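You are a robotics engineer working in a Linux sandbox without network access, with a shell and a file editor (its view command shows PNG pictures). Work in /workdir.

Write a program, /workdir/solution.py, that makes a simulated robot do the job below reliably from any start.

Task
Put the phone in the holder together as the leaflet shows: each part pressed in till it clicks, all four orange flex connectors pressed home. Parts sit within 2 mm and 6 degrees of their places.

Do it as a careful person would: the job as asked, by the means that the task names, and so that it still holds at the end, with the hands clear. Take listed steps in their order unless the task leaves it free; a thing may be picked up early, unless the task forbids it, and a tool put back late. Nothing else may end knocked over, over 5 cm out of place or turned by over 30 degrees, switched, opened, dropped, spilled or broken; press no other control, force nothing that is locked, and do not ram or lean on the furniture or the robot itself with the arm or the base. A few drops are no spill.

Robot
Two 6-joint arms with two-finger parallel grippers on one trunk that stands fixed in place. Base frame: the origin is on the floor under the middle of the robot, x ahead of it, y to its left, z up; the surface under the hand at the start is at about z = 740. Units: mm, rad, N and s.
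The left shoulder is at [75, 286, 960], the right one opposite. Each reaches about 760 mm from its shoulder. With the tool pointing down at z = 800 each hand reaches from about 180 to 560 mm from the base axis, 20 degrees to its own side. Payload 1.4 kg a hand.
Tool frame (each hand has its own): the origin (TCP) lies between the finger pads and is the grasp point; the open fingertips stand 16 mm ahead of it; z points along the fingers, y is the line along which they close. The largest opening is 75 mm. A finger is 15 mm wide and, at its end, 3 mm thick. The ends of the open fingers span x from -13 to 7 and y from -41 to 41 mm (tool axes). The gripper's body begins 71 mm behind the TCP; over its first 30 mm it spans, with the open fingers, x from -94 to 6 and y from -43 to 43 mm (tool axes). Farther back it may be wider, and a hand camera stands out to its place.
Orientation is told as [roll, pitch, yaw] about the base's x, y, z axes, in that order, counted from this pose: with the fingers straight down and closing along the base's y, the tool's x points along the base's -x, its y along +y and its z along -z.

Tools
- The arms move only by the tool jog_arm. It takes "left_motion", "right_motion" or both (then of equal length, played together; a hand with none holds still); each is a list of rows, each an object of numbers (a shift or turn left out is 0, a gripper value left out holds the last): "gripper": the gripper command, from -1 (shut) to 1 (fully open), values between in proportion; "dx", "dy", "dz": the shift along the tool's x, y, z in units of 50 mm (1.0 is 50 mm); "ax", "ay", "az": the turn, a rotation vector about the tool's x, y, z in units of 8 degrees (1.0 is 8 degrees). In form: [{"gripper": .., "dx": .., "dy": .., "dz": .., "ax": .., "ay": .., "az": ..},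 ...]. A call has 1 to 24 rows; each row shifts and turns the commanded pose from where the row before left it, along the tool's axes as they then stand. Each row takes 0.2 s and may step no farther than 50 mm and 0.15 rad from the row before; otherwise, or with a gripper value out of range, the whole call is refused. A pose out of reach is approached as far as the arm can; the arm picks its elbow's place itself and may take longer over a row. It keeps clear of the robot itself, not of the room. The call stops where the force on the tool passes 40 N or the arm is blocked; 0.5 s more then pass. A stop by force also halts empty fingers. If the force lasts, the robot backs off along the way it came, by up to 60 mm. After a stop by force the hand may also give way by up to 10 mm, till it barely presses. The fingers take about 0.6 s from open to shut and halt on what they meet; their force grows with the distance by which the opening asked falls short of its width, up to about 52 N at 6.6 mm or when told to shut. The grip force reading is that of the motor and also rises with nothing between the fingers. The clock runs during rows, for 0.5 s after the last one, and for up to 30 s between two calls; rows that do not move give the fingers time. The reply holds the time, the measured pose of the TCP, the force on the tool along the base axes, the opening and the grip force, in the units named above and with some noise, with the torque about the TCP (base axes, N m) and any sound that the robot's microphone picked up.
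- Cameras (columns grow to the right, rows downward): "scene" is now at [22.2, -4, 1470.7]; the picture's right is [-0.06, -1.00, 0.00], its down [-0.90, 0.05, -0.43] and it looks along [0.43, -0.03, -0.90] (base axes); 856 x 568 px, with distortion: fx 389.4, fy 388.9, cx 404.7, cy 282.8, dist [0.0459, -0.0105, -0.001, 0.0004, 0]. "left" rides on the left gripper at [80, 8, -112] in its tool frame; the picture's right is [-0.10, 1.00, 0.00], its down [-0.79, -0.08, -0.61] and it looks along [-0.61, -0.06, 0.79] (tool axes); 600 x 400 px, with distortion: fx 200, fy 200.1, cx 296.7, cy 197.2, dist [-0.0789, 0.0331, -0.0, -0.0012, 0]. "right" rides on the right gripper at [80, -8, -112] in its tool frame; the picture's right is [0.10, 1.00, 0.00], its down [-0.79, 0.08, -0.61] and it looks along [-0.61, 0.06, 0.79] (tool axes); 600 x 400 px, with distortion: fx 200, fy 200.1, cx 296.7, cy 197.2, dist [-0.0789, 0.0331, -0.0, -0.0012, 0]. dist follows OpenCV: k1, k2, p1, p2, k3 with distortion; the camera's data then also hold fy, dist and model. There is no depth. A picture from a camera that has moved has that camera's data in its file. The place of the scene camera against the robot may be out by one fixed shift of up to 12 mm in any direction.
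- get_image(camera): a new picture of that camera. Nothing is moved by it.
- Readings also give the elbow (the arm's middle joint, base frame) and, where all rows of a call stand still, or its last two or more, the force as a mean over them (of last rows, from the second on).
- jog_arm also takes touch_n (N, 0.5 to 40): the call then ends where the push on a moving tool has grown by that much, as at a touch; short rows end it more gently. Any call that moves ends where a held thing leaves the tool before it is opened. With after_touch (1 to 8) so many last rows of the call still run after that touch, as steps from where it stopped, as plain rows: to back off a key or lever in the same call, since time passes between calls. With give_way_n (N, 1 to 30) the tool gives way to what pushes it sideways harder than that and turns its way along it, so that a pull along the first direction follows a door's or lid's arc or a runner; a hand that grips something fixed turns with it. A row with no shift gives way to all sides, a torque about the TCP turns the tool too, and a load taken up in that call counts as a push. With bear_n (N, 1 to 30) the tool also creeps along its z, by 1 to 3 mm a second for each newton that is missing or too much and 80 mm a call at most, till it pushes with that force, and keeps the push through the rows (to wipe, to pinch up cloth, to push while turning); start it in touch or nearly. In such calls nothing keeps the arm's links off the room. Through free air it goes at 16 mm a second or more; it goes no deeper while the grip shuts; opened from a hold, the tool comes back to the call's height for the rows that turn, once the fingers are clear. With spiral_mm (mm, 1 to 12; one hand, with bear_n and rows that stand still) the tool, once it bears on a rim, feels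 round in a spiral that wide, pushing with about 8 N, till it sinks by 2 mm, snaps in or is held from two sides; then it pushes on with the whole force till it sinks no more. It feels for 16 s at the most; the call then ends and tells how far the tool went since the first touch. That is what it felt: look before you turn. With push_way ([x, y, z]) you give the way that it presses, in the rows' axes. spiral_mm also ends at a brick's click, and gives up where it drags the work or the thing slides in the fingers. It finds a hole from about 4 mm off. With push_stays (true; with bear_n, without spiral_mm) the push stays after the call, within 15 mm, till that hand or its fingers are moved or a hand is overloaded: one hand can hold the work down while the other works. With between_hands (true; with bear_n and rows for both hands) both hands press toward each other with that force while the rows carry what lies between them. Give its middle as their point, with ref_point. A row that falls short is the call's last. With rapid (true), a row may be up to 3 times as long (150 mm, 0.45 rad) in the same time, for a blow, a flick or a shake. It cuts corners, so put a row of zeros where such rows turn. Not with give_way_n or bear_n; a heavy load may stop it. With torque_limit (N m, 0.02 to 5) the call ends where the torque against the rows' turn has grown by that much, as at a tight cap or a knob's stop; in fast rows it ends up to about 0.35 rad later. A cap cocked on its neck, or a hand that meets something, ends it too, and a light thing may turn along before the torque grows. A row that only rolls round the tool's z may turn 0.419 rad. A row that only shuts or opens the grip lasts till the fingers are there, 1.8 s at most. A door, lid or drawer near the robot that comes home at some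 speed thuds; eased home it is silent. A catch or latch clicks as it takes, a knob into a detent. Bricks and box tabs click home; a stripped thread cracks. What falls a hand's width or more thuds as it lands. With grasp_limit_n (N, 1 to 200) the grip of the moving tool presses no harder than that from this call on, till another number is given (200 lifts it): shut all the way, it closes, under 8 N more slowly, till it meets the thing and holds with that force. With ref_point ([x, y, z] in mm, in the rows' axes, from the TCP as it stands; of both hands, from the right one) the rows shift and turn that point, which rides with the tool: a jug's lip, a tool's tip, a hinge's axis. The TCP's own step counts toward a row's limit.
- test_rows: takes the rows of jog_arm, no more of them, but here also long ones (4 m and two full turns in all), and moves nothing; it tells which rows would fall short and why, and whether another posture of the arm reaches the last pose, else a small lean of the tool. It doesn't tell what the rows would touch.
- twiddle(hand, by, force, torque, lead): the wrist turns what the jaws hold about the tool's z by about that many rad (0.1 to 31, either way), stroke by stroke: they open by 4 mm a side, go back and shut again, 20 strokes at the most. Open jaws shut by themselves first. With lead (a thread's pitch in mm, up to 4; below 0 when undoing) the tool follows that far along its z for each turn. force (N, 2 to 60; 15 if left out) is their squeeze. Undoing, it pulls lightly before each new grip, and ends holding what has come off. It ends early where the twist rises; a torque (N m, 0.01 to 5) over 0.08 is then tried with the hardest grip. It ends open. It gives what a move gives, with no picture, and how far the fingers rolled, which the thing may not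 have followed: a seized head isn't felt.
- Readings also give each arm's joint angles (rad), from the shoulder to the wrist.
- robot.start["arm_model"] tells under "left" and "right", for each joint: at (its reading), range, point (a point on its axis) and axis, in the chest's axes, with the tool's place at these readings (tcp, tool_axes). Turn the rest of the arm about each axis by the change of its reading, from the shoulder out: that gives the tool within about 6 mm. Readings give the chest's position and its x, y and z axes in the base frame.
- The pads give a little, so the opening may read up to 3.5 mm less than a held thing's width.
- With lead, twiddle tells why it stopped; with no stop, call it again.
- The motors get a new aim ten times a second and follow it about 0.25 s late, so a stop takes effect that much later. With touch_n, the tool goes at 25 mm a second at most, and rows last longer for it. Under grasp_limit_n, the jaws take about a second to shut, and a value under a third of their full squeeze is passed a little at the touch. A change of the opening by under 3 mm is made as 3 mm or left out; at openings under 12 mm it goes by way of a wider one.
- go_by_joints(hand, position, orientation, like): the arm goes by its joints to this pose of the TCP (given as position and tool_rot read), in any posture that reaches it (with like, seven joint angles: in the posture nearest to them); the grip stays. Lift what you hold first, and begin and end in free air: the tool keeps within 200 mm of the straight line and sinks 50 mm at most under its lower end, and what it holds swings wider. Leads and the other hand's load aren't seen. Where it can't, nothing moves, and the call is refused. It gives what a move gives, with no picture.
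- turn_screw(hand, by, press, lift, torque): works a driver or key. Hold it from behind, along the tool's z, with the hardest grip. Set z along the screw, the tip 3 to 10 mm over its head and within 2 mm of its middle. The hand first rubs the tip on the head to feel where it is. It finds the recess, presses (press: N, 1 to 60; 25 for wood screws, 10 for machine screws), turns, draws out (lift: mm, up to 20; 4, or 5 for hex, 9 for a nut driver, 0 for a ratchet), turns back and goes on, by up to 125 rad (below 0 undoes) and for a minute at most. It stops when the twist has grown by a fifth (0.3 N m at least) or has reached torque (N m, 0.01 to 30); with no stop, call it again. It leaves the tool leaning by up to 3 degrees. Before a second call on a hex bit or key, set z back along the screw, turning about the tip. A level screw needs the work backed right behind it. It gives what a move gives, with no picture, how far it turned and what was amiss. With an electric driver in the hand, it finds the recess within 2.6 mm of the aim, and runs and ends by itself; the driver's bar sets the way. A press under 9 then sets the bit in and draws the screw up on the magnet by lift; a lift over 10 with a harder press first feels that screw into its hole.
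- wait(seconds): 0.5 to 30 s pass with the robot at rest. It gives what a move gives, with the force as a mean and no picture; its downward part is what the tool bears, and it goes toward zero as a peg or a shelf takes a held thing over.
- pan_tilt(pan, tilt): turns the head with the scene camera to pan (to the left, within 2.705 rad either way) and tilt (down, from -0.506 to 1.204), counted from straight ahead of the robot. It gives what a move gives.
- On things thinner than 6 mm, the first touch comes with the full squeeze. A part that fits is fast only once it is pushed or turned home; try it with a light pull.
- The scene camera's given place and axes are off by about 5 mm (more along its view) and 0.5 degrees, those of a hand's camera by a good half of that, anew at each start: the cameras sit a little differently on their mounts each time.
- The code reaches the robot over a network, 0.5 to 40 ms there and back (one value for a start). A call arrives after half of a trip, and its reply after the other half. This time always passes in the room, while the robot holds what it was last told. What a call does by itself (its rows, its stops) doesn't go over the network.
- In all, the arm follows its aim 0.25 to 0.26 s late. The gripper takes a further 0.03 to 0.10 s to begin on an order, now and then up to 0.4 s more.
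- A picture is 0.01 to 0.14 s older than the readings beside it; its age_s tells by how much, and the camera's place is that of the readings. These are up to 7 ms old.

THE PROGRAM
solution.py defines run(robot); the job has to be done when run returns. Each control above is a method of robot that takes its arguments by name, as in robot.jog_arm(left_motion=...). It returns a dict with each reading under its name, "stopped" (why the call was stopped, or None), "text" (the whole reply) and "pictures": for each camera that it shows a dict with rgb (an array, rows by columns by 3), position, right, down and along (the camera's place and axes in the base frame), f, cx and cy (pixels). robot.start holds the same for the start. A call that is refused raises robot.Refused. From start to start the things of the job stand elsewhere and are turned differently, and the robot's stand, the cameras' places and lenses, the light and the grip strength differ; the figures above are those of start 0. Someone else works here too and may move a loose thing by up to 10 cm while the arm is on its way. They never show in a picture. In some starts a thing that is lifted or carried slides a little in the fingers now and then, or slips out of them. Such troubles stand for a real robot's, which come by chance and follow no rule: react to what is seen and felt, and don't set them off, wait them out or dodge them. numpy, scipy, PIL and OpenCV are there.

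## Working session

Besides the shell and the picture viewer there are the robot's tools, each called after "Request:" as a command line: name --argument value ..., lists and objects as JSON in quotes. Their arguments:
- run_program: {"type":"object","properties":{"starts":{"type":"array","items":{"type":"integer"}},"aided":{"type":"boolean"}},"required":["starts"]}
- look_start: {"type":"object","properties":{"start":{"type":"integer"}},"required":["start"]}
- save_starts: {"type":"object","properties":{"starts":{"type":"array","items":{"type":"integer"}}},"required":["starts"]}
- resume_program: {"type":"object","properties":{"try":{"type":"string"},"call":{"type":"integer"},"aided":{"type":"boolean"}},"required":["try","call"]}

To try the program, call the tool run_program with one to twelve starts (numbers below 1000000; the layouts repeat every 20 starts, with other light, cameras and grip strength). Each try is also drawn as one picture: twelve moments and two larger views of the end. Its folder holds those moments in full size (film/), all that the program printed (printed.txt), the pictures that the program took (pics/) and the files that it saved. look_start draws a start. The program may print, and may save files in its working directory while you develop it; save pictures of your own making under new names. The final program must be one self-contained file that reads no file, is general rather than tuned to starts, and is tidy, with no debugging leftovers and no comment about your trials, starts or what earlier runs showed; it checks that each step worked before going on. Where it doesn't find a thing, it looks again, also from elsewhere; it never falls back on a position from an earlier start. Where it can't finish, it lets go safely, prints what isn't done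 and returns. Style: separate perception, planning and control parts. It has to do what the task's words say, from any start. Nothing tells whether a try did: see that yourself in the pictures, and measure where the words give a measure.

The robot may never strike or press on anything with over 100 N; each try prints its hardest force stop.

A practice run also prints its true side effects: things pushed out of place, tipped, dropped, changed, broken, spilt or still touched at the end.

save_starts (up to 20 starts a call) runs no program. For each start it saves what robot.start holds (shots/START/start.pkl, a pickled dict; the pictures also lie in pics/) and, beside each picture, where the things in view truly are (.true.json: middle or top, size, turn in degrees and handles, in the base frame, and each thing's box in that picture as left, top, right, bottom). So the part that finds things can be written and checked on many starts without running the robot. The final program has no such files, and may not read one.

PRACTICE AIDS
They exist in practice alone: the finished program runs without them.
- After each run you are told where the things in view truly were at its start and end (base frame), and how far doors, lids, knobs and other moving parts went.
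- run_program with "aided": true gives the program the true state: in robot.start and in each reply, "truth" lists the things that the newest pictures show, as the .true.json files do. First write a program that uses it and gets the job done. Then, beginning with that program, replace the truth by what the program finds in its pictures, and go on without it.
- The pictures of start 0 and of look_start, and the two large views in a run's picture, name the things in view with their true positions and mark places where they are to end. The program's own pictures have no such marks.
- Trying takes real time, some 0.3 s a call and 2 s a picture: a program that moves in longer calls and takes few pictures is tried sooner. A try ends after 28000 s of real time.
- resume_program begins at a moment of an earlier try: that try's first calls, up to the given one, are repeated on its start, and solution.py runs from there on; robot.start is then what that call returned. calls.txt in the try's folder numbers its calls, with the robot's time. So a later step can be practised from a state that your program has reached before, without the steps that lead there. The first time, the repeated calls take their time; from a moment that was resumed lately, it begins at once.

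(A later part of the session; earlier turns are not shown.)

```bash
cd /workdir; cat src/d_arm.py
```

```text
# ---------------------------------------------------------------------------
# Control: one arm
# ---------------------------------------------------------------------------

TOOL_DOWN = np.diag([-1.0, 1.0, -1.0])
TIP, NEAR_EDGE, FAR_EDGE = 16.0, 7.0, -4.5      # the fingers' end face in tool axes: its z, and its ends in x
UP = np.array([0.0, 0.0, 1.0])
MOVING_JOINTS, ELBOW = [0, 1, 3, 4, 5, 6], 2
FRICTION = np.array([3.3, 3.3, 0.8, 7.5, 8.0, 6.5]) / 1000     # how far each joint trails its command
STIFFNESS = np.array([230, 470, 280, 12, 10.5, 10])            # N m for each radian that a joint is held back
RUN_UP = np.array([9, 12, 8, -22, 20, 20]) / 1000              # a last stretch that takes up all play
RUN_UP_LENGTH = 7.5
LEAST_BEND = 0.6    # with a straighter elbow, friction reads as a great force
BLOCKED = 13.0      # an upward force that is more than friction shows
ASTRAY = 4.0        # a hand that keeps missing its goal by this much is held back by something
ABOVE_ALL = 36.0    # no part of the work reaches this height
GRIP_FORCE, PIVOT_FORCE = 15.0, 3.0     # a firm grip, and one in which a part can pivot


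class Trouble(Exception):
    """A step did not go as planned."""


def tool_pose(tip, yaw=0.0, lean=0.0):
    """The tool with the middle of its fingertips at tip, turned by yaw, leaning ahead by lean."""
    axes = rotation((0, 0, yaw)) @ rotation((0, -lean, 0)) @ TOOL_DOWN
    return pose(np.asarray(tip, float) - TIP * axes[:, 2], axes)


def tip_of(tool):
    return apply(tool, (0, 0, TIP))


def shifted(transform, shift):
    return pose(shift) @ transform


def raised(transform, height):
    return shifted(transform, height * UP)


class Kinematics:
    """The arm's chain of joints, as the robot describes it, in the base frame."""

    def __init__(self, model, chest):
        self.zero = np.array(model["at"], float)[MOVING_JOINTS]
        self.limits = np.array(model["range"], float)[MOVING_JOINTS].T
        self.points = apply(chest, model["point"])[MOVING_JOINTS]
        self.axes = np.array([unit(chest[:3, :3] @ model["axis"][k]) for k in MOVING_JOINTS])
        u, _, v = np.linalg.svd(np.array(model["tool_axes"], float).T)
        self.tool = chest @ pose(model["tcp"], u @ v)

    def forward(self, joints):
        """The tool's pose and its Jacobian."""
        turn, shift, axes, points = np.eye(3), np.zeros(3), np.empty((6, 3)), np.empty((6, 3))
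        for k, angle in enumerate(joints - self.zero):
            axes[k], points[k] = turn @ self.axes[k], turn @ self.points[k] + shift
            turn = turn @ rotation(self.axes[k] * angle)
            shift = points[k] - turn @ self.points[k]
        tool = pose(shift, turn) @ self.tool
        return tool, np.vstack([np.cross(axes, tool[:3, 3] - points).T, axes.T])

    def solve(self, goal, joints, forward=None):
        """Joint angles near the given ones that reach goal, and by how much they miss it."""
        before = math.inf
        for _ in range(40):
            tool, jacobian = (forward or self.forward)(joints)
            miss = twist_between(tool, goal) * LEVER
            distance = np.linalg.norm(miss)
            if distance < 0.005 or abs(before - distance) < 0.01 * distance:
                break
            before, jacobian = distance, jacobian * LEVER[:, None]
            step = np.linalg.solve(jacobian.T @ jacobian + 9 * np.eye(6), jacobian.T @ miss)
            joints = np.clip(joints + step / max(1.0, np.abs(step).max() / 0.5), *self.limits)
        return joints, distance


class Calibration:
    """Where the tool truly is in the workplace at given joint readings; learnt from each look.

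    A Kalman filter over the joints' play, offsets, sag and scale, the pose of the arm's
    foot, and a shift of the tool.
    """

    SPREAD = np.r_[[0.003] * 6, [0.04] * 6, [0.04] * 6, [0.015] * 6, [25] * 3, [0.02] * 3, [1.5] * 3]
    MIDDLE = np.array([0.4, 0.7, 1.7, 0.7, 1.57, 0.4])

    def __init__(self, kinematics, workplace):
        self.kinematics, self.to_workplace = kinematics, inverse(workplace)
        self.state, self.covariance = np.zeros(len(self.SPREAD)), np.diag(self.SPREAD ** 2)
        self.last_joints = self.MIDDLE

    def _terms(self, joints):
        """For each joint, the factors of its play, offset, sag and scale."""
        tool, jacobian = self.kinematics.forward(joints)
        to_weight = tool[:3, :3] @ (-30, 0, -130)
        load = (jacobian[2] + jacobian[3] * to_weight[1] - jacobian[4] * to_weight[0]) / 300
        return np.array([np.exp(-np.abs(joints - self.last_joints) / 0.15), np.ones(6), load, joints - self.MIDDLE])

    def forward(self, joints):
        """The tool's true pose and its Jacobian, in the workplace frame."""
        errors = (self._terms(joints) * self.state[:24].reshape(4, 6)).sum(0)
        tool, jacobian = self.kinematics.forward(joints + errors)
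        foot = pose(self.state[24:27], rotation(self.state[27:30])) @ self.to_workplace
        return foot @ tool @ pose(self.state[30:]), (foot[:3, :3] @ jacobian.reshape(2, 3, 6)).reshape(6, 6)

    def expect(self, joints, mount):
        """The camera's expected pose, the covariance of that, and its slope by the state."""
        kept = np.r_[self._terms(joints)[0], np.ones(27)]
        self.state, self.last_joints = self.state * kept, joints
        self.covariance = self.covariance * np.outer(kept, kept) + np.diag((1 - kept ** 2) * self.SPREAD ** 2)
        self.covariance[:6, :6] += np.eye(6) * 0.001 ** 2
        tool, jacobian = self.forward(joints)
        camera = tool @ mount
        by_joint = jacobian_at(jacobian, camera[:3, 3] - tool[:3, 3])
        by_foot = jacobian_at(np.eye(6), camera[:3, 3] - self.state[24:27])
        by_tool = np.vstack([tool[:3, :3], np.zeros((3, 3))])
        slope = np.hstack([by_joint * factors for factors in self._terms(joints)] + [by_foot, by_tool])
        return camera, slope @ self.covariance @ slope.T, slope

    def learn(self, slope, surprise, noise):
        gain = self.covariance @ slope.T @ np.linalg.inv(slope @ self.covariance @ slope.T + noise)
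        self.state = self.state + gain @ surprise
        self.covariance = self.covariance - gain @ slope @ self.covariance
        self.covariance = (self.covariance + self.covariance.T) / 2


def jacobian_at(jacobian, offset):
    """The Jacobian of a point that rides at this offset from the one it was given for."""
    return np.vstack([jacobian[:3] + np.cross(jacobian[3:].T, offset).T, jacobian[3:]])


def gripper_row(opening):
    return {"gripper": float(np.clip(opening / 37.5 - 1, -1, 1))}


class Arm:
    """Moves one arm by true poses in the workplace frame."""

    def __init__(self, robot, side, sounds):
        self.robot, self.sounds = robot, sounds
        self.side, self.sign = side, 1 if side == "left" else -1
        start = robot.start
        chest = pose(start["chest position"], np.array(start["chest axes"], float).T)
        self.kinematics = Kinematics(start["arm_model"][side], chest)
        self.calibration = Calibration(self.kinematics, pose((0, 0, TABLE)))
        self.take_reading(start)
        self.command = self.joints
        self.sag = np.zeros(6)      # how far the joints hang behind their command, friction aside
        self.mount = self.given_mount = inverse(self.read_pose) @ camera_of(start["pictures"][side])
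        self.blur = 0.8
        self.way_out, self.due = [], []

    def take_reading(self, reply):
        axes = Rotation.from_euler("xyz", reply[self.side + "_tool_rot"]).as_matrix() @ TOOL_DOWN
        self.read_pose = pose(reply[self.side + "_position"], axes)
        guess = np.array(reply[self.side + "_joint angles"], float)[MOVING_JOINTS]
        self.joints = self.kinematics.solve(self.read_pose, guess)[0]
        self.opening = float(reply[self.side + "_gripper_width"])
        self.force = np.array(reply[self.side + "_force"], float)

    @property
    def latched(self):
        """Whether the part at hand was heard to click home, and not to pop out again."""
        return bool(self.sounds) and self.sounds[-1] != "pop"

    @property
    def tool(self):
        return self.calibration.forward(self.joints)[0]

    def levers(self, joints):
        """How the fingertips move with each joint."""
        tool, jacobian = self.calibration.forward(joints)
        return jacobian_at(jacobian, TIP * tool[:3, 2])[:3]

    def joints_for(self, goal, near=None):
        return self.kinematics.solve(goal, self.joints if near is None else near, self.calibration.forward)

    def joints_in_passing(self, goal, near):
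        """Joint angles that put the fingertips where goal has them; the hand leans rather than stretch the arm."""
        joints = self.joints_for(goal, near)[0].copy()
        if joints[ELBOW] < LEAST_BEND:
            joints[ELBOW], free = LEAST_BEND, [0, 1, 3]
            for _ in range(6):
                miss = tip_of(goal) - tip_of(self.calibration.forward(joints)[0])
                joints[free] += np.linalg.solve(self.levers(joints)[:, free], miss).clip(-0.2, 0.2)
        return joints

    def joints_along(self, goals, stride):
        """Joint angles, a row apart: the way out if one is due, then through these poses.

        The fingertips go straight; the hand turns as it would if each joint moved evenly.
        """
        path, self.due = [self.joints] + self.due, []
        for goal in goals:
            first = path[-1]
            start = self.calibration.forward(first)[0]
            twist = twist_between(start, goal)
            last = self.joints_in_passing(goal, first if np.linalg.norm(twist * LEVER) < 60 else Calibration.MIDDLE)
            count = max(1, math.ceil(max(np.linalg.norm(twist[:3]) / stride, np.abs(last - first).max() / 0.16)))
            for share in np.arange(1, count) / count:
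                joints = first + share * (last - first)
                tool, tip = self.calibration.forward(joints)[0], tip_of(start) + share * (tip_of(goal) - tip_of(start))
                path.append(self.joints_in_passing(shifted(tool, tip - tip_of(tool)), joints))
            path.append(last)
        return path[1:]

    def rows_through(self, path):
        """Rows that take the commanded pose through these joint angles in turn."""
        rows, here = [], self.kinematics.forward(self.command)[0]
        for joints in path:
            start, there = here, self.kinematics.forward(joints)[0]
            twist = twist_between(start, there)
            count = max(1, math.ceil(max(np.linalg.norm(twist[:3]) / 49, np.linalg.norm(twist[3:]) / 0.148)))
            for k in range(count):
                before, here = here, nudged(start, twist * (k + 1) / count)
                step = inverse(before) @ here
                values = np.r_[step[:3, 3] / 50, np.degrees(rotation_vector(step[:3, :3])) / 8]
                rows.append(dict(zip(("dx", "dy", "dz", "ax", "ay", "az"), map(float, values))))
        return rows

    def play(self, rows, **options):
        for first in range(0, len(rows), 24):
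            reply = self.robot.jog_arm(**{self.side + "_motion": rows[first:first + 24]}, **options)
            self.take_reading(reply)
            self.sounds += re.findall("snap|click|pop", str(reply.get("heard")))
            if reply["stopped"]:
                self.command = self.joints
                raise Trouble(f"the {self.side} arm stopped: {reply['stopped']}")
            if "out of reach" in reply["text"]:
                self.resume()
                raise Trouble(f"the {self.side} arm fell short")

    def resume(self):
        """Go on from where the hand is, whatever it was last told."""
        self.command = self.joints + self.sag

    def run(self, path, rest=1, opening=None):
        """Lead the joints through these angles; a new opening is made once the hand is up."""
        led = [joints + self.sag for joints in path]
        rows = self.rows_through(led) + [{}] * rest
        if opening is not None:
            heights = [tip_of(self.calibration.forward(joints)[0])[2] for joints in [self.joints] + path]
            up = int(np.argmax(np.array(heights) >= min(max(heights) - 1, ABOVE_ALL)))
            first = min(len(self.rows_through(led[:up])) + (up > 0), len(rows) - 1)
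            rows[first] = {**rows[first], **gripper_row(opening)}
        self.play(rows)
        self.command = led[-1]

    def with_friction(self, path):
        """The path with each joint led by its friction, the way that it is then moving."""
        led, before, lead = [], self.joints, np.zeros(6)
        for joints in path:
            lead = np.clip(lead + 5 * (joints - before), -FRICTION, FRICTION)
            led.append(joints + lead)
            before = joints
        return led

    def move(self, *goals, stride=40.0, **options):
        """Go straight through poses."""
        self.run(self.with_friction(self.joints_along(goals, stride)), **options)

    def approach(self, goal, via=(), tolerance=math.inf, stride=40.0, **options):
        """Come down on goal through free air, all joints ending in the same direction each time.

        The sag is learnt from each attempt, and each is judged a little more leniently than the
        one before; a click ends them.  After a long swing the joints' play lies anywhere, so
        that attempt does not count.  Returns the fingertips' error.
        """
        *path, last = self.joints_along([*via, raised(goal, RUN_UP_LENGTH)], stride)
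        joints, miss = self.joints_for(goal, last)
        if miss > 0.5:
            raise Trouble(f"the {self.side} arm cannot reach {tip_of(goal).round()}")
        levers = self.levers(joints)
        run_up = RUN_UP + np.linalg.pinv(levers) @ (-RUN_UP_LENGTH * UP - levers @ RUN_UP)
        lead, path = FRICTION * np.sign(RUN_UP), self.with_friction(path)
        self.way_out, sag, misses = [joints - run_up * share for share in (0.3, 1)], self.sag, 0
        heard, swung = len(self.sounds), abs(joints[0] - self.joints[0]) > 0.08
        for attempt in range(24):
            self.run(path + [joints + lead - run_up * share for share in (1, 1, 2 / 3, 1 / 3, 0)], **options)
            error = tip_of(self.tool) - tip_of(goal)
            if self.latched and len(self.sounds) > heard:
                return error
            if self.force[2] > BLOCKED and error[2] > 0.5:
                self.sag = sag
                raise Trouble(f"the {self.side} hand has come down on something")
            if self.force[2] < BLOCKED:
                trust = 0.9 if np.linalg.norm(error) > (3 if attempt else 2) else 0.35 if attempt > 1 else 0.5
                self.sag = self.sag + (joints - self.joints) * trust
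            else:
                self.sag = self.sag - 0.25 * run_up
            near = np.linalg.norm(error * (1, 1, 0.5 if error[2] > 0 else 0.8)) < tolerance * (1 + 0.09 * attempt)
            if near and (attempt or not swung):
                return error
            misses += np.linalg.norm(error) > ASTRAY
            if misses > 3:
                break
            path = self.with_friction(self.way_out)
        self.sag = sag
        self.resume()
        raise Trouble(f"the {self.side} hand does not get to {tip_of(goal).round()}")

    def leave(self):
        """Begin the next motion by going back the way that the last approach came."""
        self.due = self.way_out

    def push_on(self, depth):
        """Carry the command straight down, whatever the fingers meet."""
        here = self.kinematics.forward(self.command)[0]
        self.run([self.kinematics.solve(raised(here, -step), self.command)[0] - self.sag
                  for step in np.linspace(0, depth, math.ceil(depth / 2.5) + 1)[1:]], rest=0)

    def touch_down(self, gap):
        """Go down till the fingertips rest lightly on what lies about gap below them."""
        for step in (gap + 1.5, 1.5, 1.5, 1.5):
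            before = tip_of(self.tool)[2]
            self.push_on(step)
            if self.force[2] > 8 or before - tip_of(self.tool)[2] < step - 1.2:
                return

    def bear(self, *forces):
        """Push on what the fingertips rest on with each of these forces in turn."""
        give = self.levers(self.joints) / 1000 / STIFFNESS
        self.run([self.joints + force @ give for force in forces], rest=0)

    def grip(self, opening, force=GRIP_FORCE):
        self.play([gripper_row(opening)], grasp_limit_n=force)

    def grip_lightly(self, width, opening):
        """Grip a part so that it can pivot; start over where the jaws stall or bite too hard."""
        for attempt in range(4):
            if attempt:
                self.grip(opening)
            self.grip(0, PIVOT_FORCE)
            if -0.7 < self.opening - width < 0.3 or self.opening < width - 2.5:
                return

    def holds(self, width):
        return abs(self.opening - width) < 2.5

    def holds_flat(self, thickness):
        return max(0.3, thickness - 1.6) < self.opening < thickness + 0.8
```

```bash
cd /workdir; cat src/a_head.py src/a_model.py src/a_place.py; cat src/e_world.py
```

```text
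import contextlib
import functools
import itertools
import math
import re
from collections import namedtuple

import cv2
import numpy as np
from scipy import fft, optimize
from scipy.spatial.transform import Rotation

# ---------------------------------------------------------------------------
# What the things look like (mm).  The workplace frame has its origin on the
# table under the middle of the phone; x points away from the robot, y left.
# ---------------------------------------------------------------------------

PALETTE = dict(
    sheet=(85, 130, 172), line=(103, 149, 191), mat=(83, 156, 147), post=(92, 171, 161), plate=(162, 163, 168),
    yellow=(230, 185, 65), navy=(68, 79, 102), dark=(57, 57, 59), floor=(183, 180, 180), pale=(162, 162, 182),
    grey=(73, 73, 76), lilac=(179, 141, 219), orange=(205, 115, 40), tan=(175, 155, 122), white=(218, 208, 206),
    steel=(162, 158, 154), metal=(205, 204, 202), black=(33, 34, 35), lens=(36, 36, 40), red=(199, 78, 72),
    blue=(72, 106, 178), pcb=(57, 97, 74), ivory=(240, 232, 200), olive=(175, 155, 100), gold=(205, 170, 87),
    tin=(228, 227, 227), copper=(224, 140, 92), brass=(196, 167, 80), print=(150, 152, 155),
    faint=(82, 84, 88), label=(205, 206, 210), coal=(78, 80, 83), ash=(112, 115, 120), tape=(160, 128, 72),
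    finger=(42, 44, 44), pad=(66, 70, 68))
SHINY = {"metal", "tin", "copper", "brass"}     # these look dull or bright with the angle of view
SIDE_SHADE = dict(plate=0.7, mat=0.55, dark=0.6, steel=0.5, navy=0.5)     # else 0.36


def block(colour, x, y, length, width, z0, z1, radius=0, wall=0):
    """A slab given by its middle and its size."""
    return colour, x - length / 2, x + length / 2, y - width / 2, y + width / 2, z0, z1, radius, wall


def disc(colour, x, y, diameter, z0, z1):
    return block(colour, x, y, diameter, diameter, z0, z1, diameter)


def corners(x, y):
    return [(x, y), (-x, y), (-x, -y), (x, -y)]


def shield(colour, length, width):
    return [block(colour, 0, 0, length, width, 0, 2)] + [
        block("dark", x, y, 1, 1, 2, 2) for x, y in corners(length / 2 - 2, width / 2 - 2)]


def board(colour, length, width, x, y):
    return [block(colour, 0, 0, length, width, 0, BOARD)] + [
        disc(shade, *corner, size, BOARD, BOARD)
        for corner in corners(x, y) for shade, size in (("ivory", 3.6), ("lens", 1.8))]


def plate(length, width, radius):
    """Corners of a plate whose two corners on the +y side (radius < 0: -y side) are round."""
    size, angles = abs(radius), np.linspace(0, math.pi / 2, 5)
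    arc = np.c_[length / 2 - size + size * np.cos(angles), width / 2 - size + size * np.sin(angles)]
    rim = np.r_[arc, arc[::-1] * (-1, 1), [(-length / 2, -width / 2), (length / 2, -width / 2)]]
    return rim * np.sign(radius)


def fence(x, y, length, width):
    return block("steel", x, y, length + 1.9, width + 1.9, BOARD, BOARD + 1.2, 0, 0.5)


def socket(x, y, length):
    return [block("gold", x, y, length, 2.8, BOARD, BOARD + 1.1),
            block("lens", x, y, length, 0.9, BOARD + 1.1, BOARD + 1.1)]


MAT, POST, FLOOR, BOARD = 3.0, 9.9, 16.9, 1.2
SHAPES = {
    "light sensor": [block("red", 0, 0, 9, 6, 0, 3), disc("lens", 2, 0, 2.2, 3, 3),
                     disc("lens", -2, 0, 2.2, 3, 3)],
    "selfie camera": [block("dark", 0, 0, 6, 6, 0, 2.6), disc("metal", 0, 0, 5.3, 2.6, 3.3),
                      disc("lens", 0, 0, 3, 3.3, 3.3)],
    "earpiece": [block("metal", 0, 0, 13, 6, 0, 3.1), block("grey", 0, 0, 9.2, 3.1, 3.1, 3.1)],
    "logic board": board("pcb", 58, 37, 26.4, 15.9) + [
        fence(21.7, 7.05, 10, 16), fence(0.5, 6, 20, 18), fence(-20.3, 9.9, 12, 12),
        fence(-21.7, -8.45, 8, 8),
        block("gold", -20.3, 9.9, 9.6, 9.6, BOARD, BOARD), block("gold", -21.7, -8.45, 6.7, 6.7, BOARD, BOARD),
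        block("dark", 21.5, 9.25, 6.7, 7.8, BOARD, 1.8), block("dark", 20.6, 2.1, 3.5, 3.3, BOARD, 1.8),
        block("dark", 0.5, 8.5, 13.7, 8.8, BOARD, 1.8), block("dark", -1.4, 0.45, 7.6, 3.5, BOARD, 1.8),
        *socket(22, -13.05, 7.6), *socket(4.6, -13.05, 15.6), *socket(-10.1, -13.05, 5.6)],
    "tin shield": shield("tin", 10, 16),
    "copper shield": shield("copper", 20, 18),
    "wide-angle camera": [block("blue", 0, 0, 8, 8, 0, 3.3), disc("dark", 0, 0, 6.4, 3.3, 4.1),
                          disc("lens", 0, 0, 4.4, 4.1, 4.1)],
    "main camera": [block("metal", 0, 0, 12, 12, 0, 3.6), disc("dark", 0, 0, 9.4, 3.6, 4.3),
                    disc("lens", 0, 0, 6, 4.3, 4.3)],
    "port board": board("blue", 26, 27, 10, 11) + [
        fence(0, 0.15, 15, 9), block("dark", 0, 1.5, 10.6, 4.5, BOARD, 1.6),
        block("dark", -1.5, -2.7, 5.7, 2, BOARD, 1.6), *socket(0, 9.1, 9.7),
        block("metal", 0, -10.05, 8.2, 6.6, BOARD, 3.6)],
    "brass shield": shield("brass", 15, 9),
    "vibration motor": [disc("metal", 0, 0, 10, 0, 3), disc("grey", 0, 0, 7.2, 3, 3)],
    "earphone jack": [block("ivory", 0, 0, 6, 12, 0, 4)] + [
        block("olive", 0, y, 4.6, 1.1, 4, 4) for y in (-3.4, 0, 3.4)],
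    "loudspeaker": [block("dark", 0, 0, 15, 23, 0, 3.6), block("metal", 0, 0, 10.2, 14.6, 3.6, 3.6),
                    block("grey", 0, 0, 5.8, 10, 3.6, 3.6)],
    "pouch battery": [block("dark", 0, 0, 58, 76, 0, 5), block("yellow", 0, 36, 55, 4, 5, 5),
                      block("print", 20, 16.75, 5, 31.5, 5, 5), block("faint", 10, 7.75, 3.5, 49.5, 5, 5),
                      block("print", -1.25, 9.25, 6.5, 46.5, 5, 5), block("faint", -18, 14.25, 15, 36.5, 5, 5),
                      block("label", -18.5, -22.75, 12, 22.5, 5, 5)],
    "speaker cover": [("coal", plate(74, 34, -10), 0, 1), block("ash", 8.5, 3.9, 30, 18.6, 1, 1),
                      block("tape", 31.8, 1.75, 3, 21.1, 1, 1), block("tape", -8.85, -13.3, 30.3, 3, 1, 1)],
    "camera cover": [("coal", plate(74, 52, 10).clip((x0, y0), (x1, y1)), 0, 1) for x0, x1, y0, y1 in (
        (-13, 37, -26, 26), (-37, -27, -26, 26), (-27, -13, 12, 26), (-27, -13, -26, -18.5))] + [
        block("ash", 9.3, -4.05, 30.2, 35.5, 1, 1), block("tape", 32.65, -2, 3.3, 38, 1, 1),
        block("tape", -6.5, 21.8, 31, 3, 1, 1)]}

# The leaflet's order.  For each part: what it sits on, its seat there (x, y, z), and in how
# many turns about its upright axis it looks and fits the same.
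STEPS = [
    ("light sensor", None, (-19, 75.75, FLOOR), 2), ("selfie camera", None, (0, 75.75, FLOOR), 4),
    ("earpiece", None, (20.1, 75.75, FLOOR), 2), ("logic board", None, (0, 51.4, FLOOR), 1),
    ("tin shield", "logic board", (21.7, 7.05, BOARD), 2), ("copper shield", "logic board", (0.5, 6, BOARD), 2),
    ("wide-angle camera", "logic board", (-21.7, -8.45, BOARD), 4),
    ("main camera", "logic board", (-20.3, 9.9, BOARD), 4), ("port board", None, (0, -65.9, FLOOR), 1),
    ("brass shield", "port board", (0, 0.15, BOARD), 2), ("vibration motor", None, (27.35, -58.3, FLOOR), 4),
    ("earphone jack", None, (21.57, -72.25, FLOOR), 2), ("loudspeaker", None, (-24.5, -64.6, FLOOR), 2),
    ("pouch battery", None, (0, -8.5, FLOOR), 1), ("speaker cover", None, (0, -65, 21), 1),
    ("camera cover", None, (0, 56.7, 21), 1)]

ROUND = {"vibration motor"}
FAINT = {"selfie camera"}       # its corners do not show against the dark frame

# Flex connectors: what they hang on, their hinge there (x, y, z, turn), width and open angle.
CONNECTORS = [("display connector", None, (4.4, 30.7, 19.5, 0), 16, 2.09),
              ("fingerprint connector", None, (-10.1, 30.7, 19.5, 0), 6, 2.09),
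              ("port connector", None, (-0.2, -48.8, 20.2, math.pi), 10, 2.09),
              ("battery connector", "pouch battery", (21.5, 38.5, 3, 0), 8, 1.66)]
FLAP_LENGTH, PLUG_AT = 10.6, 7.5

ORDER = [name for name, *_ in STEPS[:13] + CONNECTORS[:3] + STEPS[13:14] + CONNECTORS[3:] + STEPS[14:]]

# A finger from its tip up, in tool axes: x and z of its near and far edge, then how far its
# inner face and the outer side of its near and far edge stand off the opening.
FINGER = np.array([(6, 16.1, -4.5, 16, 0.1, 2.6, 2.6), (5.8, -9.6, -18.9, 1.8, 0.3, 7.7, 6),
                   (5.7, -27.4, -37.7, -20, 1.5, 15, 11), (5.3, -48.5, -60, -40, 2.8, 24.2, 16)])
SHUT_OVERLAP = 2.25

# The holder with the phone's frame in it, and the two mats.
PLATE, FRAME_TOP, FRAME_HALF = 13.6, 19.7, np.array([36.75, 81.85])
BY_STOPS = np.array([(x, y, FLOOR + 0.6) for x, y in corners(36.75, 28) + corners(22, 81.85)])
OUTWARD = np.trunc(BY_STOPS / (*FRAME_HALF, math.inf))      # the frame's wall beside the stops; the way it faces
HOLDER = [
    block("plate", 0, 0, 111, 203.2, MAT, PLATE),
    *(block("yellow", x, y, 7.4, 13.2, PLATE, 18.2) for x, y in corners(41.05, 58)),
    *(block("yellow", 0, y, 27.5, 7.3, PLATE, 18.2) for y in (86, -86)),
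    block("navy", 0, 0, *2 * FRAME_HALF, PLATE, FRAME_TOP, 9.45, 1.3),
    block("dark", 0, 0, 71.2, 161.4, FLOOR, FLOOR, 8.5),
    *((colour, *extent, FLOOR, FLOOR) for colour, *extent in (
        ("floor", -30.1, 30.1, -50.8, 71), ("pale", -12.1, 11.9, 46.4, 66.2), ("grey", -27.3, -15.5, 55.4, 67.2),
        ("dark", 17.4, 27.1, -43.2, 24.9), ("dark", -27.2, -19.6, -43.2, 24.9),
        ("lilac", 15.4, 25.1, -14.2, -8.2), ("lilac", 15.4, 25.1, -40.3, -34.4), ("lilac", -27.3, -17.6, -14.2, -8.2),
        ("orange", [(12.3, 30.1), (-3.3, 30.1), (-3.3, -20.1), (4.7, -20.1), (12.3, -8)]),
        ("orange", [(4.7, -14.8), (-3.3, -14.8), (-4.8, -22.1), (-4.8, -47.4), (4.7, -47.4)]),
        ("orange", -13.1, -7.4, 12.2, 30.1), ("white", 0.9, 11.2, 3.7, 14))),
    *(block("steel", x, 11.4, 0.7, 117, FLOOR, 18.7) for x in (30.35, -30.35)),
    block("steel", 0, 70.9, 59.5, 0.4, FLOOR, 18.7), block("steel", 0, 31.05, 59.5, 2.5, FLOOR, 19.3),
    block("steel", 0, -49.15, 59.5, 2.6, FLOOR, 18.7), block("steel", 33.3, 5.3, 0.6, 112, FLOOR, 17.3),
    *(block("steel", *extent, FLOOR, 18.2, radius, 0.47) for *extent, radius in (
        (20, 75.75, 14.9, 8.7, 0), (0, 75.75, 8.4, 8.7, 0), (-19.05, 75.75, 11, 8.7, 0),
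        (27.35, -58.3, 12, 12.4, 6), (21.5, -72.2, 8.6, 14, 0), (-24.55, -64.4, 17.1, 25.4, 0))),
    *(block("black", x, -66.5, 1.1, 28.1, FLOOR, 17.3) for x in (14, -14))]
MATS = [block("mat", -20.2, y, 249.1, 199, 0, MAT) for y in (224.9, -224.9)]
GRID = ([block("line", 50 * k - 10.3, 0, 0.8, 900, 0, 0) for k in range(-4, 4)]
        + [block("line", -40, 50 * k - 10.3, 400, 0.8, 0, 0) for k in range(-8, 10)])
WORKPLACE = (-190, 115, -385, 385)

# The mats have a post for each part, a share of its size: x, y and turn in degrees.
POST_SHARE = 0.7
POSTS = {
    "light sensor": (-115, 275, 5), "selfie camera": (-115, 155, 8), "earpiece": (-115, 215, -6),
    "logic board": (45, 170, -4), "tin shield": (-62, 225, -7), "copper shield": (-62, 160, 6),
    "wide-angle camera": (-12, 225, -5), "main camera": (-62, 290, 9.5), "camera cover": (52, 280, 3),
    "port board": (-112, -163, 5), "brass shield": (-112, -230, -7), "vibration motor": (-112, -287, 0),
    "earphone jack": (-55, -240, 8), "loudspeaker": (-55, -167, -6), "pouch battery": (42, -183, 3),
    "speaker cover": (42, -287, -4)}

TABLE = 740.0                                   # the table's height in the robot's base frame
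LEVER = np.array([1, 1, 1, 150, 150, 150])      # weighs a twist's turn against its shift
# ---------------------------------------------------------------------------
# Perception: the workplace as known so far
# ---------------------------------------------------------------------------

USABLE_ROWS = 224
FLAT = np.eye(6)[[0, 1, 5]]


class Part:
    """A loose part.  Its pose is that of the middle of its underside, None while unknown."""

    def __init__(self, name, base, seat, turns):
        self.name, self.base, self.seat_on_base, self.turns = name, base, pose(seat), turns
        self.mesh, self.dull_mesh = Mesh(SHAPES[name]), Mesh(SHAPES[name], 0.5)
        self.round, self.faint = name in ROUND, name in FAINT
        self.carrier = any(under == name for _, under, *_ in STEPS)
        high = self.mesh.quads.max((0, 1))
        self.size = high * (2, 2, 1)
        self.small = self.size[:2].max() < 24
        self.thickness = SHAPES[name][0][-1 if len(SHAPES[name][0]) == 4 else 6]
        self.turned = pose((0, 0, high[2]), rotation((0, math.pi, 0)))
        self.upside_down = self.side_in_doubt = False
        self.box = np.array([(x, y, z) for x, y in corners(*high[:2]) for z in (0, high[2])])
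        x, y, turn = POSTS[name]
        self.post = flat_pose(x, y, POST, math.radians(turn))
        self.post_outline = apply(self.post, POST_SHARE * self.box[::2])[:, :2]
        grid = np.array(list(itertools.product(np.linspace(-1, 1, 21), repeat=2)))
        grid = grid[np.linalg.norm(grid, axis=1) < (1.01 if self.round else 2)]
        self.underside = np.c_[grid * high[:2], np.zeros(len(grid))]
        self.pose, self.views, self.last_seen = None, [], None
        self.grips, self.misses, self.presses = [], [], []      # the tool's poses at each of these
        self.sweeps = 0
        self.doubted = []                                       # where a close view did not show it
        self.surveyed = self.done = False

    @property
    def seat(self):
        return self.base.pose @ self.seat_on_base if self.base else self.seat_on_base

    @property
    def stance(self):
        """The pose of its shape in the frame in which it lies."""
        return self.turned if self.upside_down else pose()

    @property
    def flank(self):
        """How far up its sides reach as it lies."""
        return self.size[2] if self.upside_down else self.thickness

    @property
    def may_have_tumbled(self):
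        return bool(self.grips) and self.size[:2].max() < 30

    def lose(self, near=None):
        """Forget where the part is; near tells where to look first."""
        self.pose, self.views, self.last_seen = None, [], None if near is None else near[:2]

    def settle_in(self):
        """Note that the part has clicked home; for one that carries others its play counts."""
        at = self.pose if self.carrier and self.pose is not None and self.over_seat else self.seat
        self.pose, self.done = flat_pose(*at[:2, 3], self.seat[2, 3], yaw_of(at)), True

    def ruled_out(self, at):
        """Whether the fingers have tried there time and again, and found nothing."""
        return sum(np.linalg.norm((tip_of(failed) - at[:3, 3])[:2]) < 10 for failed in self.misses) >= 3

    @property
    def over_seat(self):
        return np.linalg.norm((self.pose - self.seat)[:3, 3]) < 4


class Connector:
    """A flap that swings about the x axis of its hinge and lies along +y when home."""

    def __init__(self, name, base, hinge, width, angle):
        self.name, self.base, self.hinge_on_base, self.angle = name, base, flat_pose(*hinge), angle
        self.width, self.done = width, False
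        self.mesh = Mesh([block("orange", 0, FLAP_LENGTH / 2, width, FLAP_LENGTH, 0.3, 0.6),
                          block("tan", 0, FLAP_LENGTH - 2.1, width, 4.2, 0.6, 0.8),
                          block("black", 0, PLUG_AT, width - 2, 1.4, -0.8, 0.3)])

    @property
    def hinge(self):
        return self.base.pose @ self.hinge_on_base if self.base else self.hinge_on_base

    def body(self, base_pose=np.eye(4)):
        return Body(self.mesh, base_pose @ self.hinge_on_base @ pose(axes=rotation((self.angle, 0, 0))))


class World:
    """The fixed things, the parts and the connectors."""

    def __init__(self):
        self.parts = {}
        for name, base, seat, turns in STEPS:
            self.parts[name] = Part(name, self.parts.get(base), seat, turns)
        posts = [("post", part.post_outline, MAT, POST) for part in self.parts.values()]
        self.fixed = Body(Mesh(HOLDER + MATS + GRID + posts), pose())
        self.connectors = {name: Connector(name, self.parts.get(base), *rest) for name, base, *rest in CONNECTORS}

    def bodies_of(self, part, at, dull=False):
        flaps = [flap.body(at) for flap in self.connectors.values() if flap.base is part]
        return [Body(part.dull_mesh if dull else part.mesh, at @ part.stance)] + flaps

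    def bodies(self, without=None):
        bodies = [self.fixed] + [flap.body() for flap in self.connectors.values() if flap.base is None]
        for part in self.parts.values():
            if part.pose is not None and part is not without:
                bodies += self.bodies_of(part, part.pose)
        return bodies


class Relief:
    """The height of everything known, on a grid over the workplace."""

    SCALE, CORNER, SIZE = 2.0, np.array([-260.0, -440.0]), (1760, 920)

    def __init__(self, bodies):
        quads = np.concatenate([apply(body.pose, body.mesh.quads[body.mesh.normals @ body.pose[2, :3] > 1e-6])
                                for body in bodies])
        tops, outlines = quads[:, :, 2].max(1), np.int32((quads[:, :, :2] - self.CORNER) * self.SCALE * 16)
        self.heights = {0: np.zeros(self.SIZE, np.float32)}
        for k in np.argsort(tops):
            cv2.fillConvexPoly(self.heights[0], outlines[k], float(tops[k]), cv2.LINE_8, 4)

    def under(self, points, margin=0):
        """The greatest height within margin of each point."""
        if margin not in self.heights:
            size = 2 * round(margin * self.SCALE) + 1
            round_patch = cv2.getStructuringElement(cv2.MORPH_ELLIPSE, (size, size))
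            self.heights[margin] = cv2.dilate(self.heights[0], round_patch)
        cells = np.rint((points[..., :2] - self.CORNER) * self.SCALE).astype(int)
        return self.heights[margin][cells[..., 1].clip(0, self.SIZE[0] - 1), cells[..., 0].clip(0, self.SIZE[1] - 1)]

    def rise_needed(self, points, margin=1.0):
        """How far the points must go up to be clear of everything."""
        return float((self.under(points, margin) - points[:, 2]).max())


def snapshot(arm):
    """A view from the hand's camera, at the pose that the arm's calibration expects."""
    picture = arm.robot.get_image(camera=arm.side)["pictures"][arm.side]
    arm.read_pose = camera_of(picture) @ inverse(arm.given_mount)
    arm.joints = arm.kinematics.solve(arm.read_pose, arm.joints)[0]
    opening = arm.opening or -SHUT_OVERLAP
    return View(*straighten(picture, USABLE_ROWS, arm.blur), arm.tool @ arm.mount,
                finger_faces(opening, arm.mount), opening)


def locate_camera(arm, world, view, held=()):
    """Find the true pose of a view's camera, and teach it to the arm.

    held lists point sets, in tool axes, of what rides with the hand.
    """
    fingers = view.fingers
    view.fingers = fingers + [("finger", apply(inverse(arm.mount), points)) for points in held]
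    expected, doubt, slope = arm.calibration.expect(arm.joints, arm.mount)
    view.camera = expected
    rough = np.sqrt(np.diag(doubt)[:3].max()) > 4
    information = track(view, world.bodies(), 4 * doubt, (8, 4, 2, 1) if rough else (4, 2, 1))
    noise = 2 * np.linalg.inv(information + np.diag(LEVER ** 2) * 1e-4) + np.diag((0.03 / LEVER) ** 2)
    view.fingers = fingers
    arm.calibration.learn(slope, twist_between(expected, view.camera), noise)


def fit_mount(arm, views, bodies):
    """Find how the camera sits on the hand, and its blur, from the fingers in these views."""
    window = (176, 152, 424, 212)
    for soften, rounds in ((3.0, 4), (1.2, 3), (0.0, 5)):
        def residuals(twist):
            for view in views:
                view.fingers = finger_faces(view.opening, nudged(arm.given_mount, twist))
                drawn = view.drawn(window, bodies, soften=soften)[0]
                yield view.seen(window, soften), drawn, crop(view.valid, window), 5 + 2 * soften
        twist = fit(lambda twist: list(residuals(twist)), twist_between(arm.given_mount, arm.mount),
                    (0.4 + soften / 3) / LEVER, np.r_[[2.5] * 3, [0.004] * 3], rounds, np.zeros(6))[0]
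        remount(arm, nudged(arm.given_mount, twist))

    def misfit(blur):
        for view in views:
            view.lens.blur = blur
        return sum((compare(*pair)[0] ** 2).sum() for pair in residuals(twist))
    arm.blur = min(np.arange(0.4, 2.0, 0.1), key=misfit)


def remount(arm, mount):
    """Take a better pose of the camera on the hand, keeping what was learnt of the camera."""
    arm.calibration.state[30:] += arm.mount[:3, 3] - mount[:3, 3]
    arm.mount = mount


def fit_part(world, part, start, views, basis=FLAT, spread=(2, 2, 0.1), softenings=(1.5, 0.0)):
    """A part's pose fitted to views, from start on, along the twists in basis (its own axes)."""
    others = world.bodies(part)
    if part.round or part.faint and start[2, 3] > FLOOR - 1:
        basis, spread = basis[basis[:, 5] == 0], np.array(spread)[basis[:, 5] == 0]
    reach = np.linalg.norm(part.size) / 2
    steps = 0.3 / (np.linalg.norm(basis[:, :3], axis=1) + reach * np.linalg.norm(basis[:, 3:], axis=1))
    values = np.zeros(len(basis))

    def posed(values):
        return start @ nudged(pose(), values @ basis)

    for soften in softenings:
        frames = []
        for view in views:
            window = view.window(apply(posed(values), part.box), 6 + 2 * soften)
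            if window:
                frames.append((view, window, view.seen(window, soften)))

        def residuals(values):
            return [(seen, view.drawn(window, others, world.bodies_of(part, posed(values)), soften)[0],
                     crop(view.valid, window), 4 + 2 * soften) for view, window, seen in frames]
        values = fit(residuals, values, steps * (1 + soften), spread, 5, np.zeros(len(basis)))[0]
    return posed(values)
```

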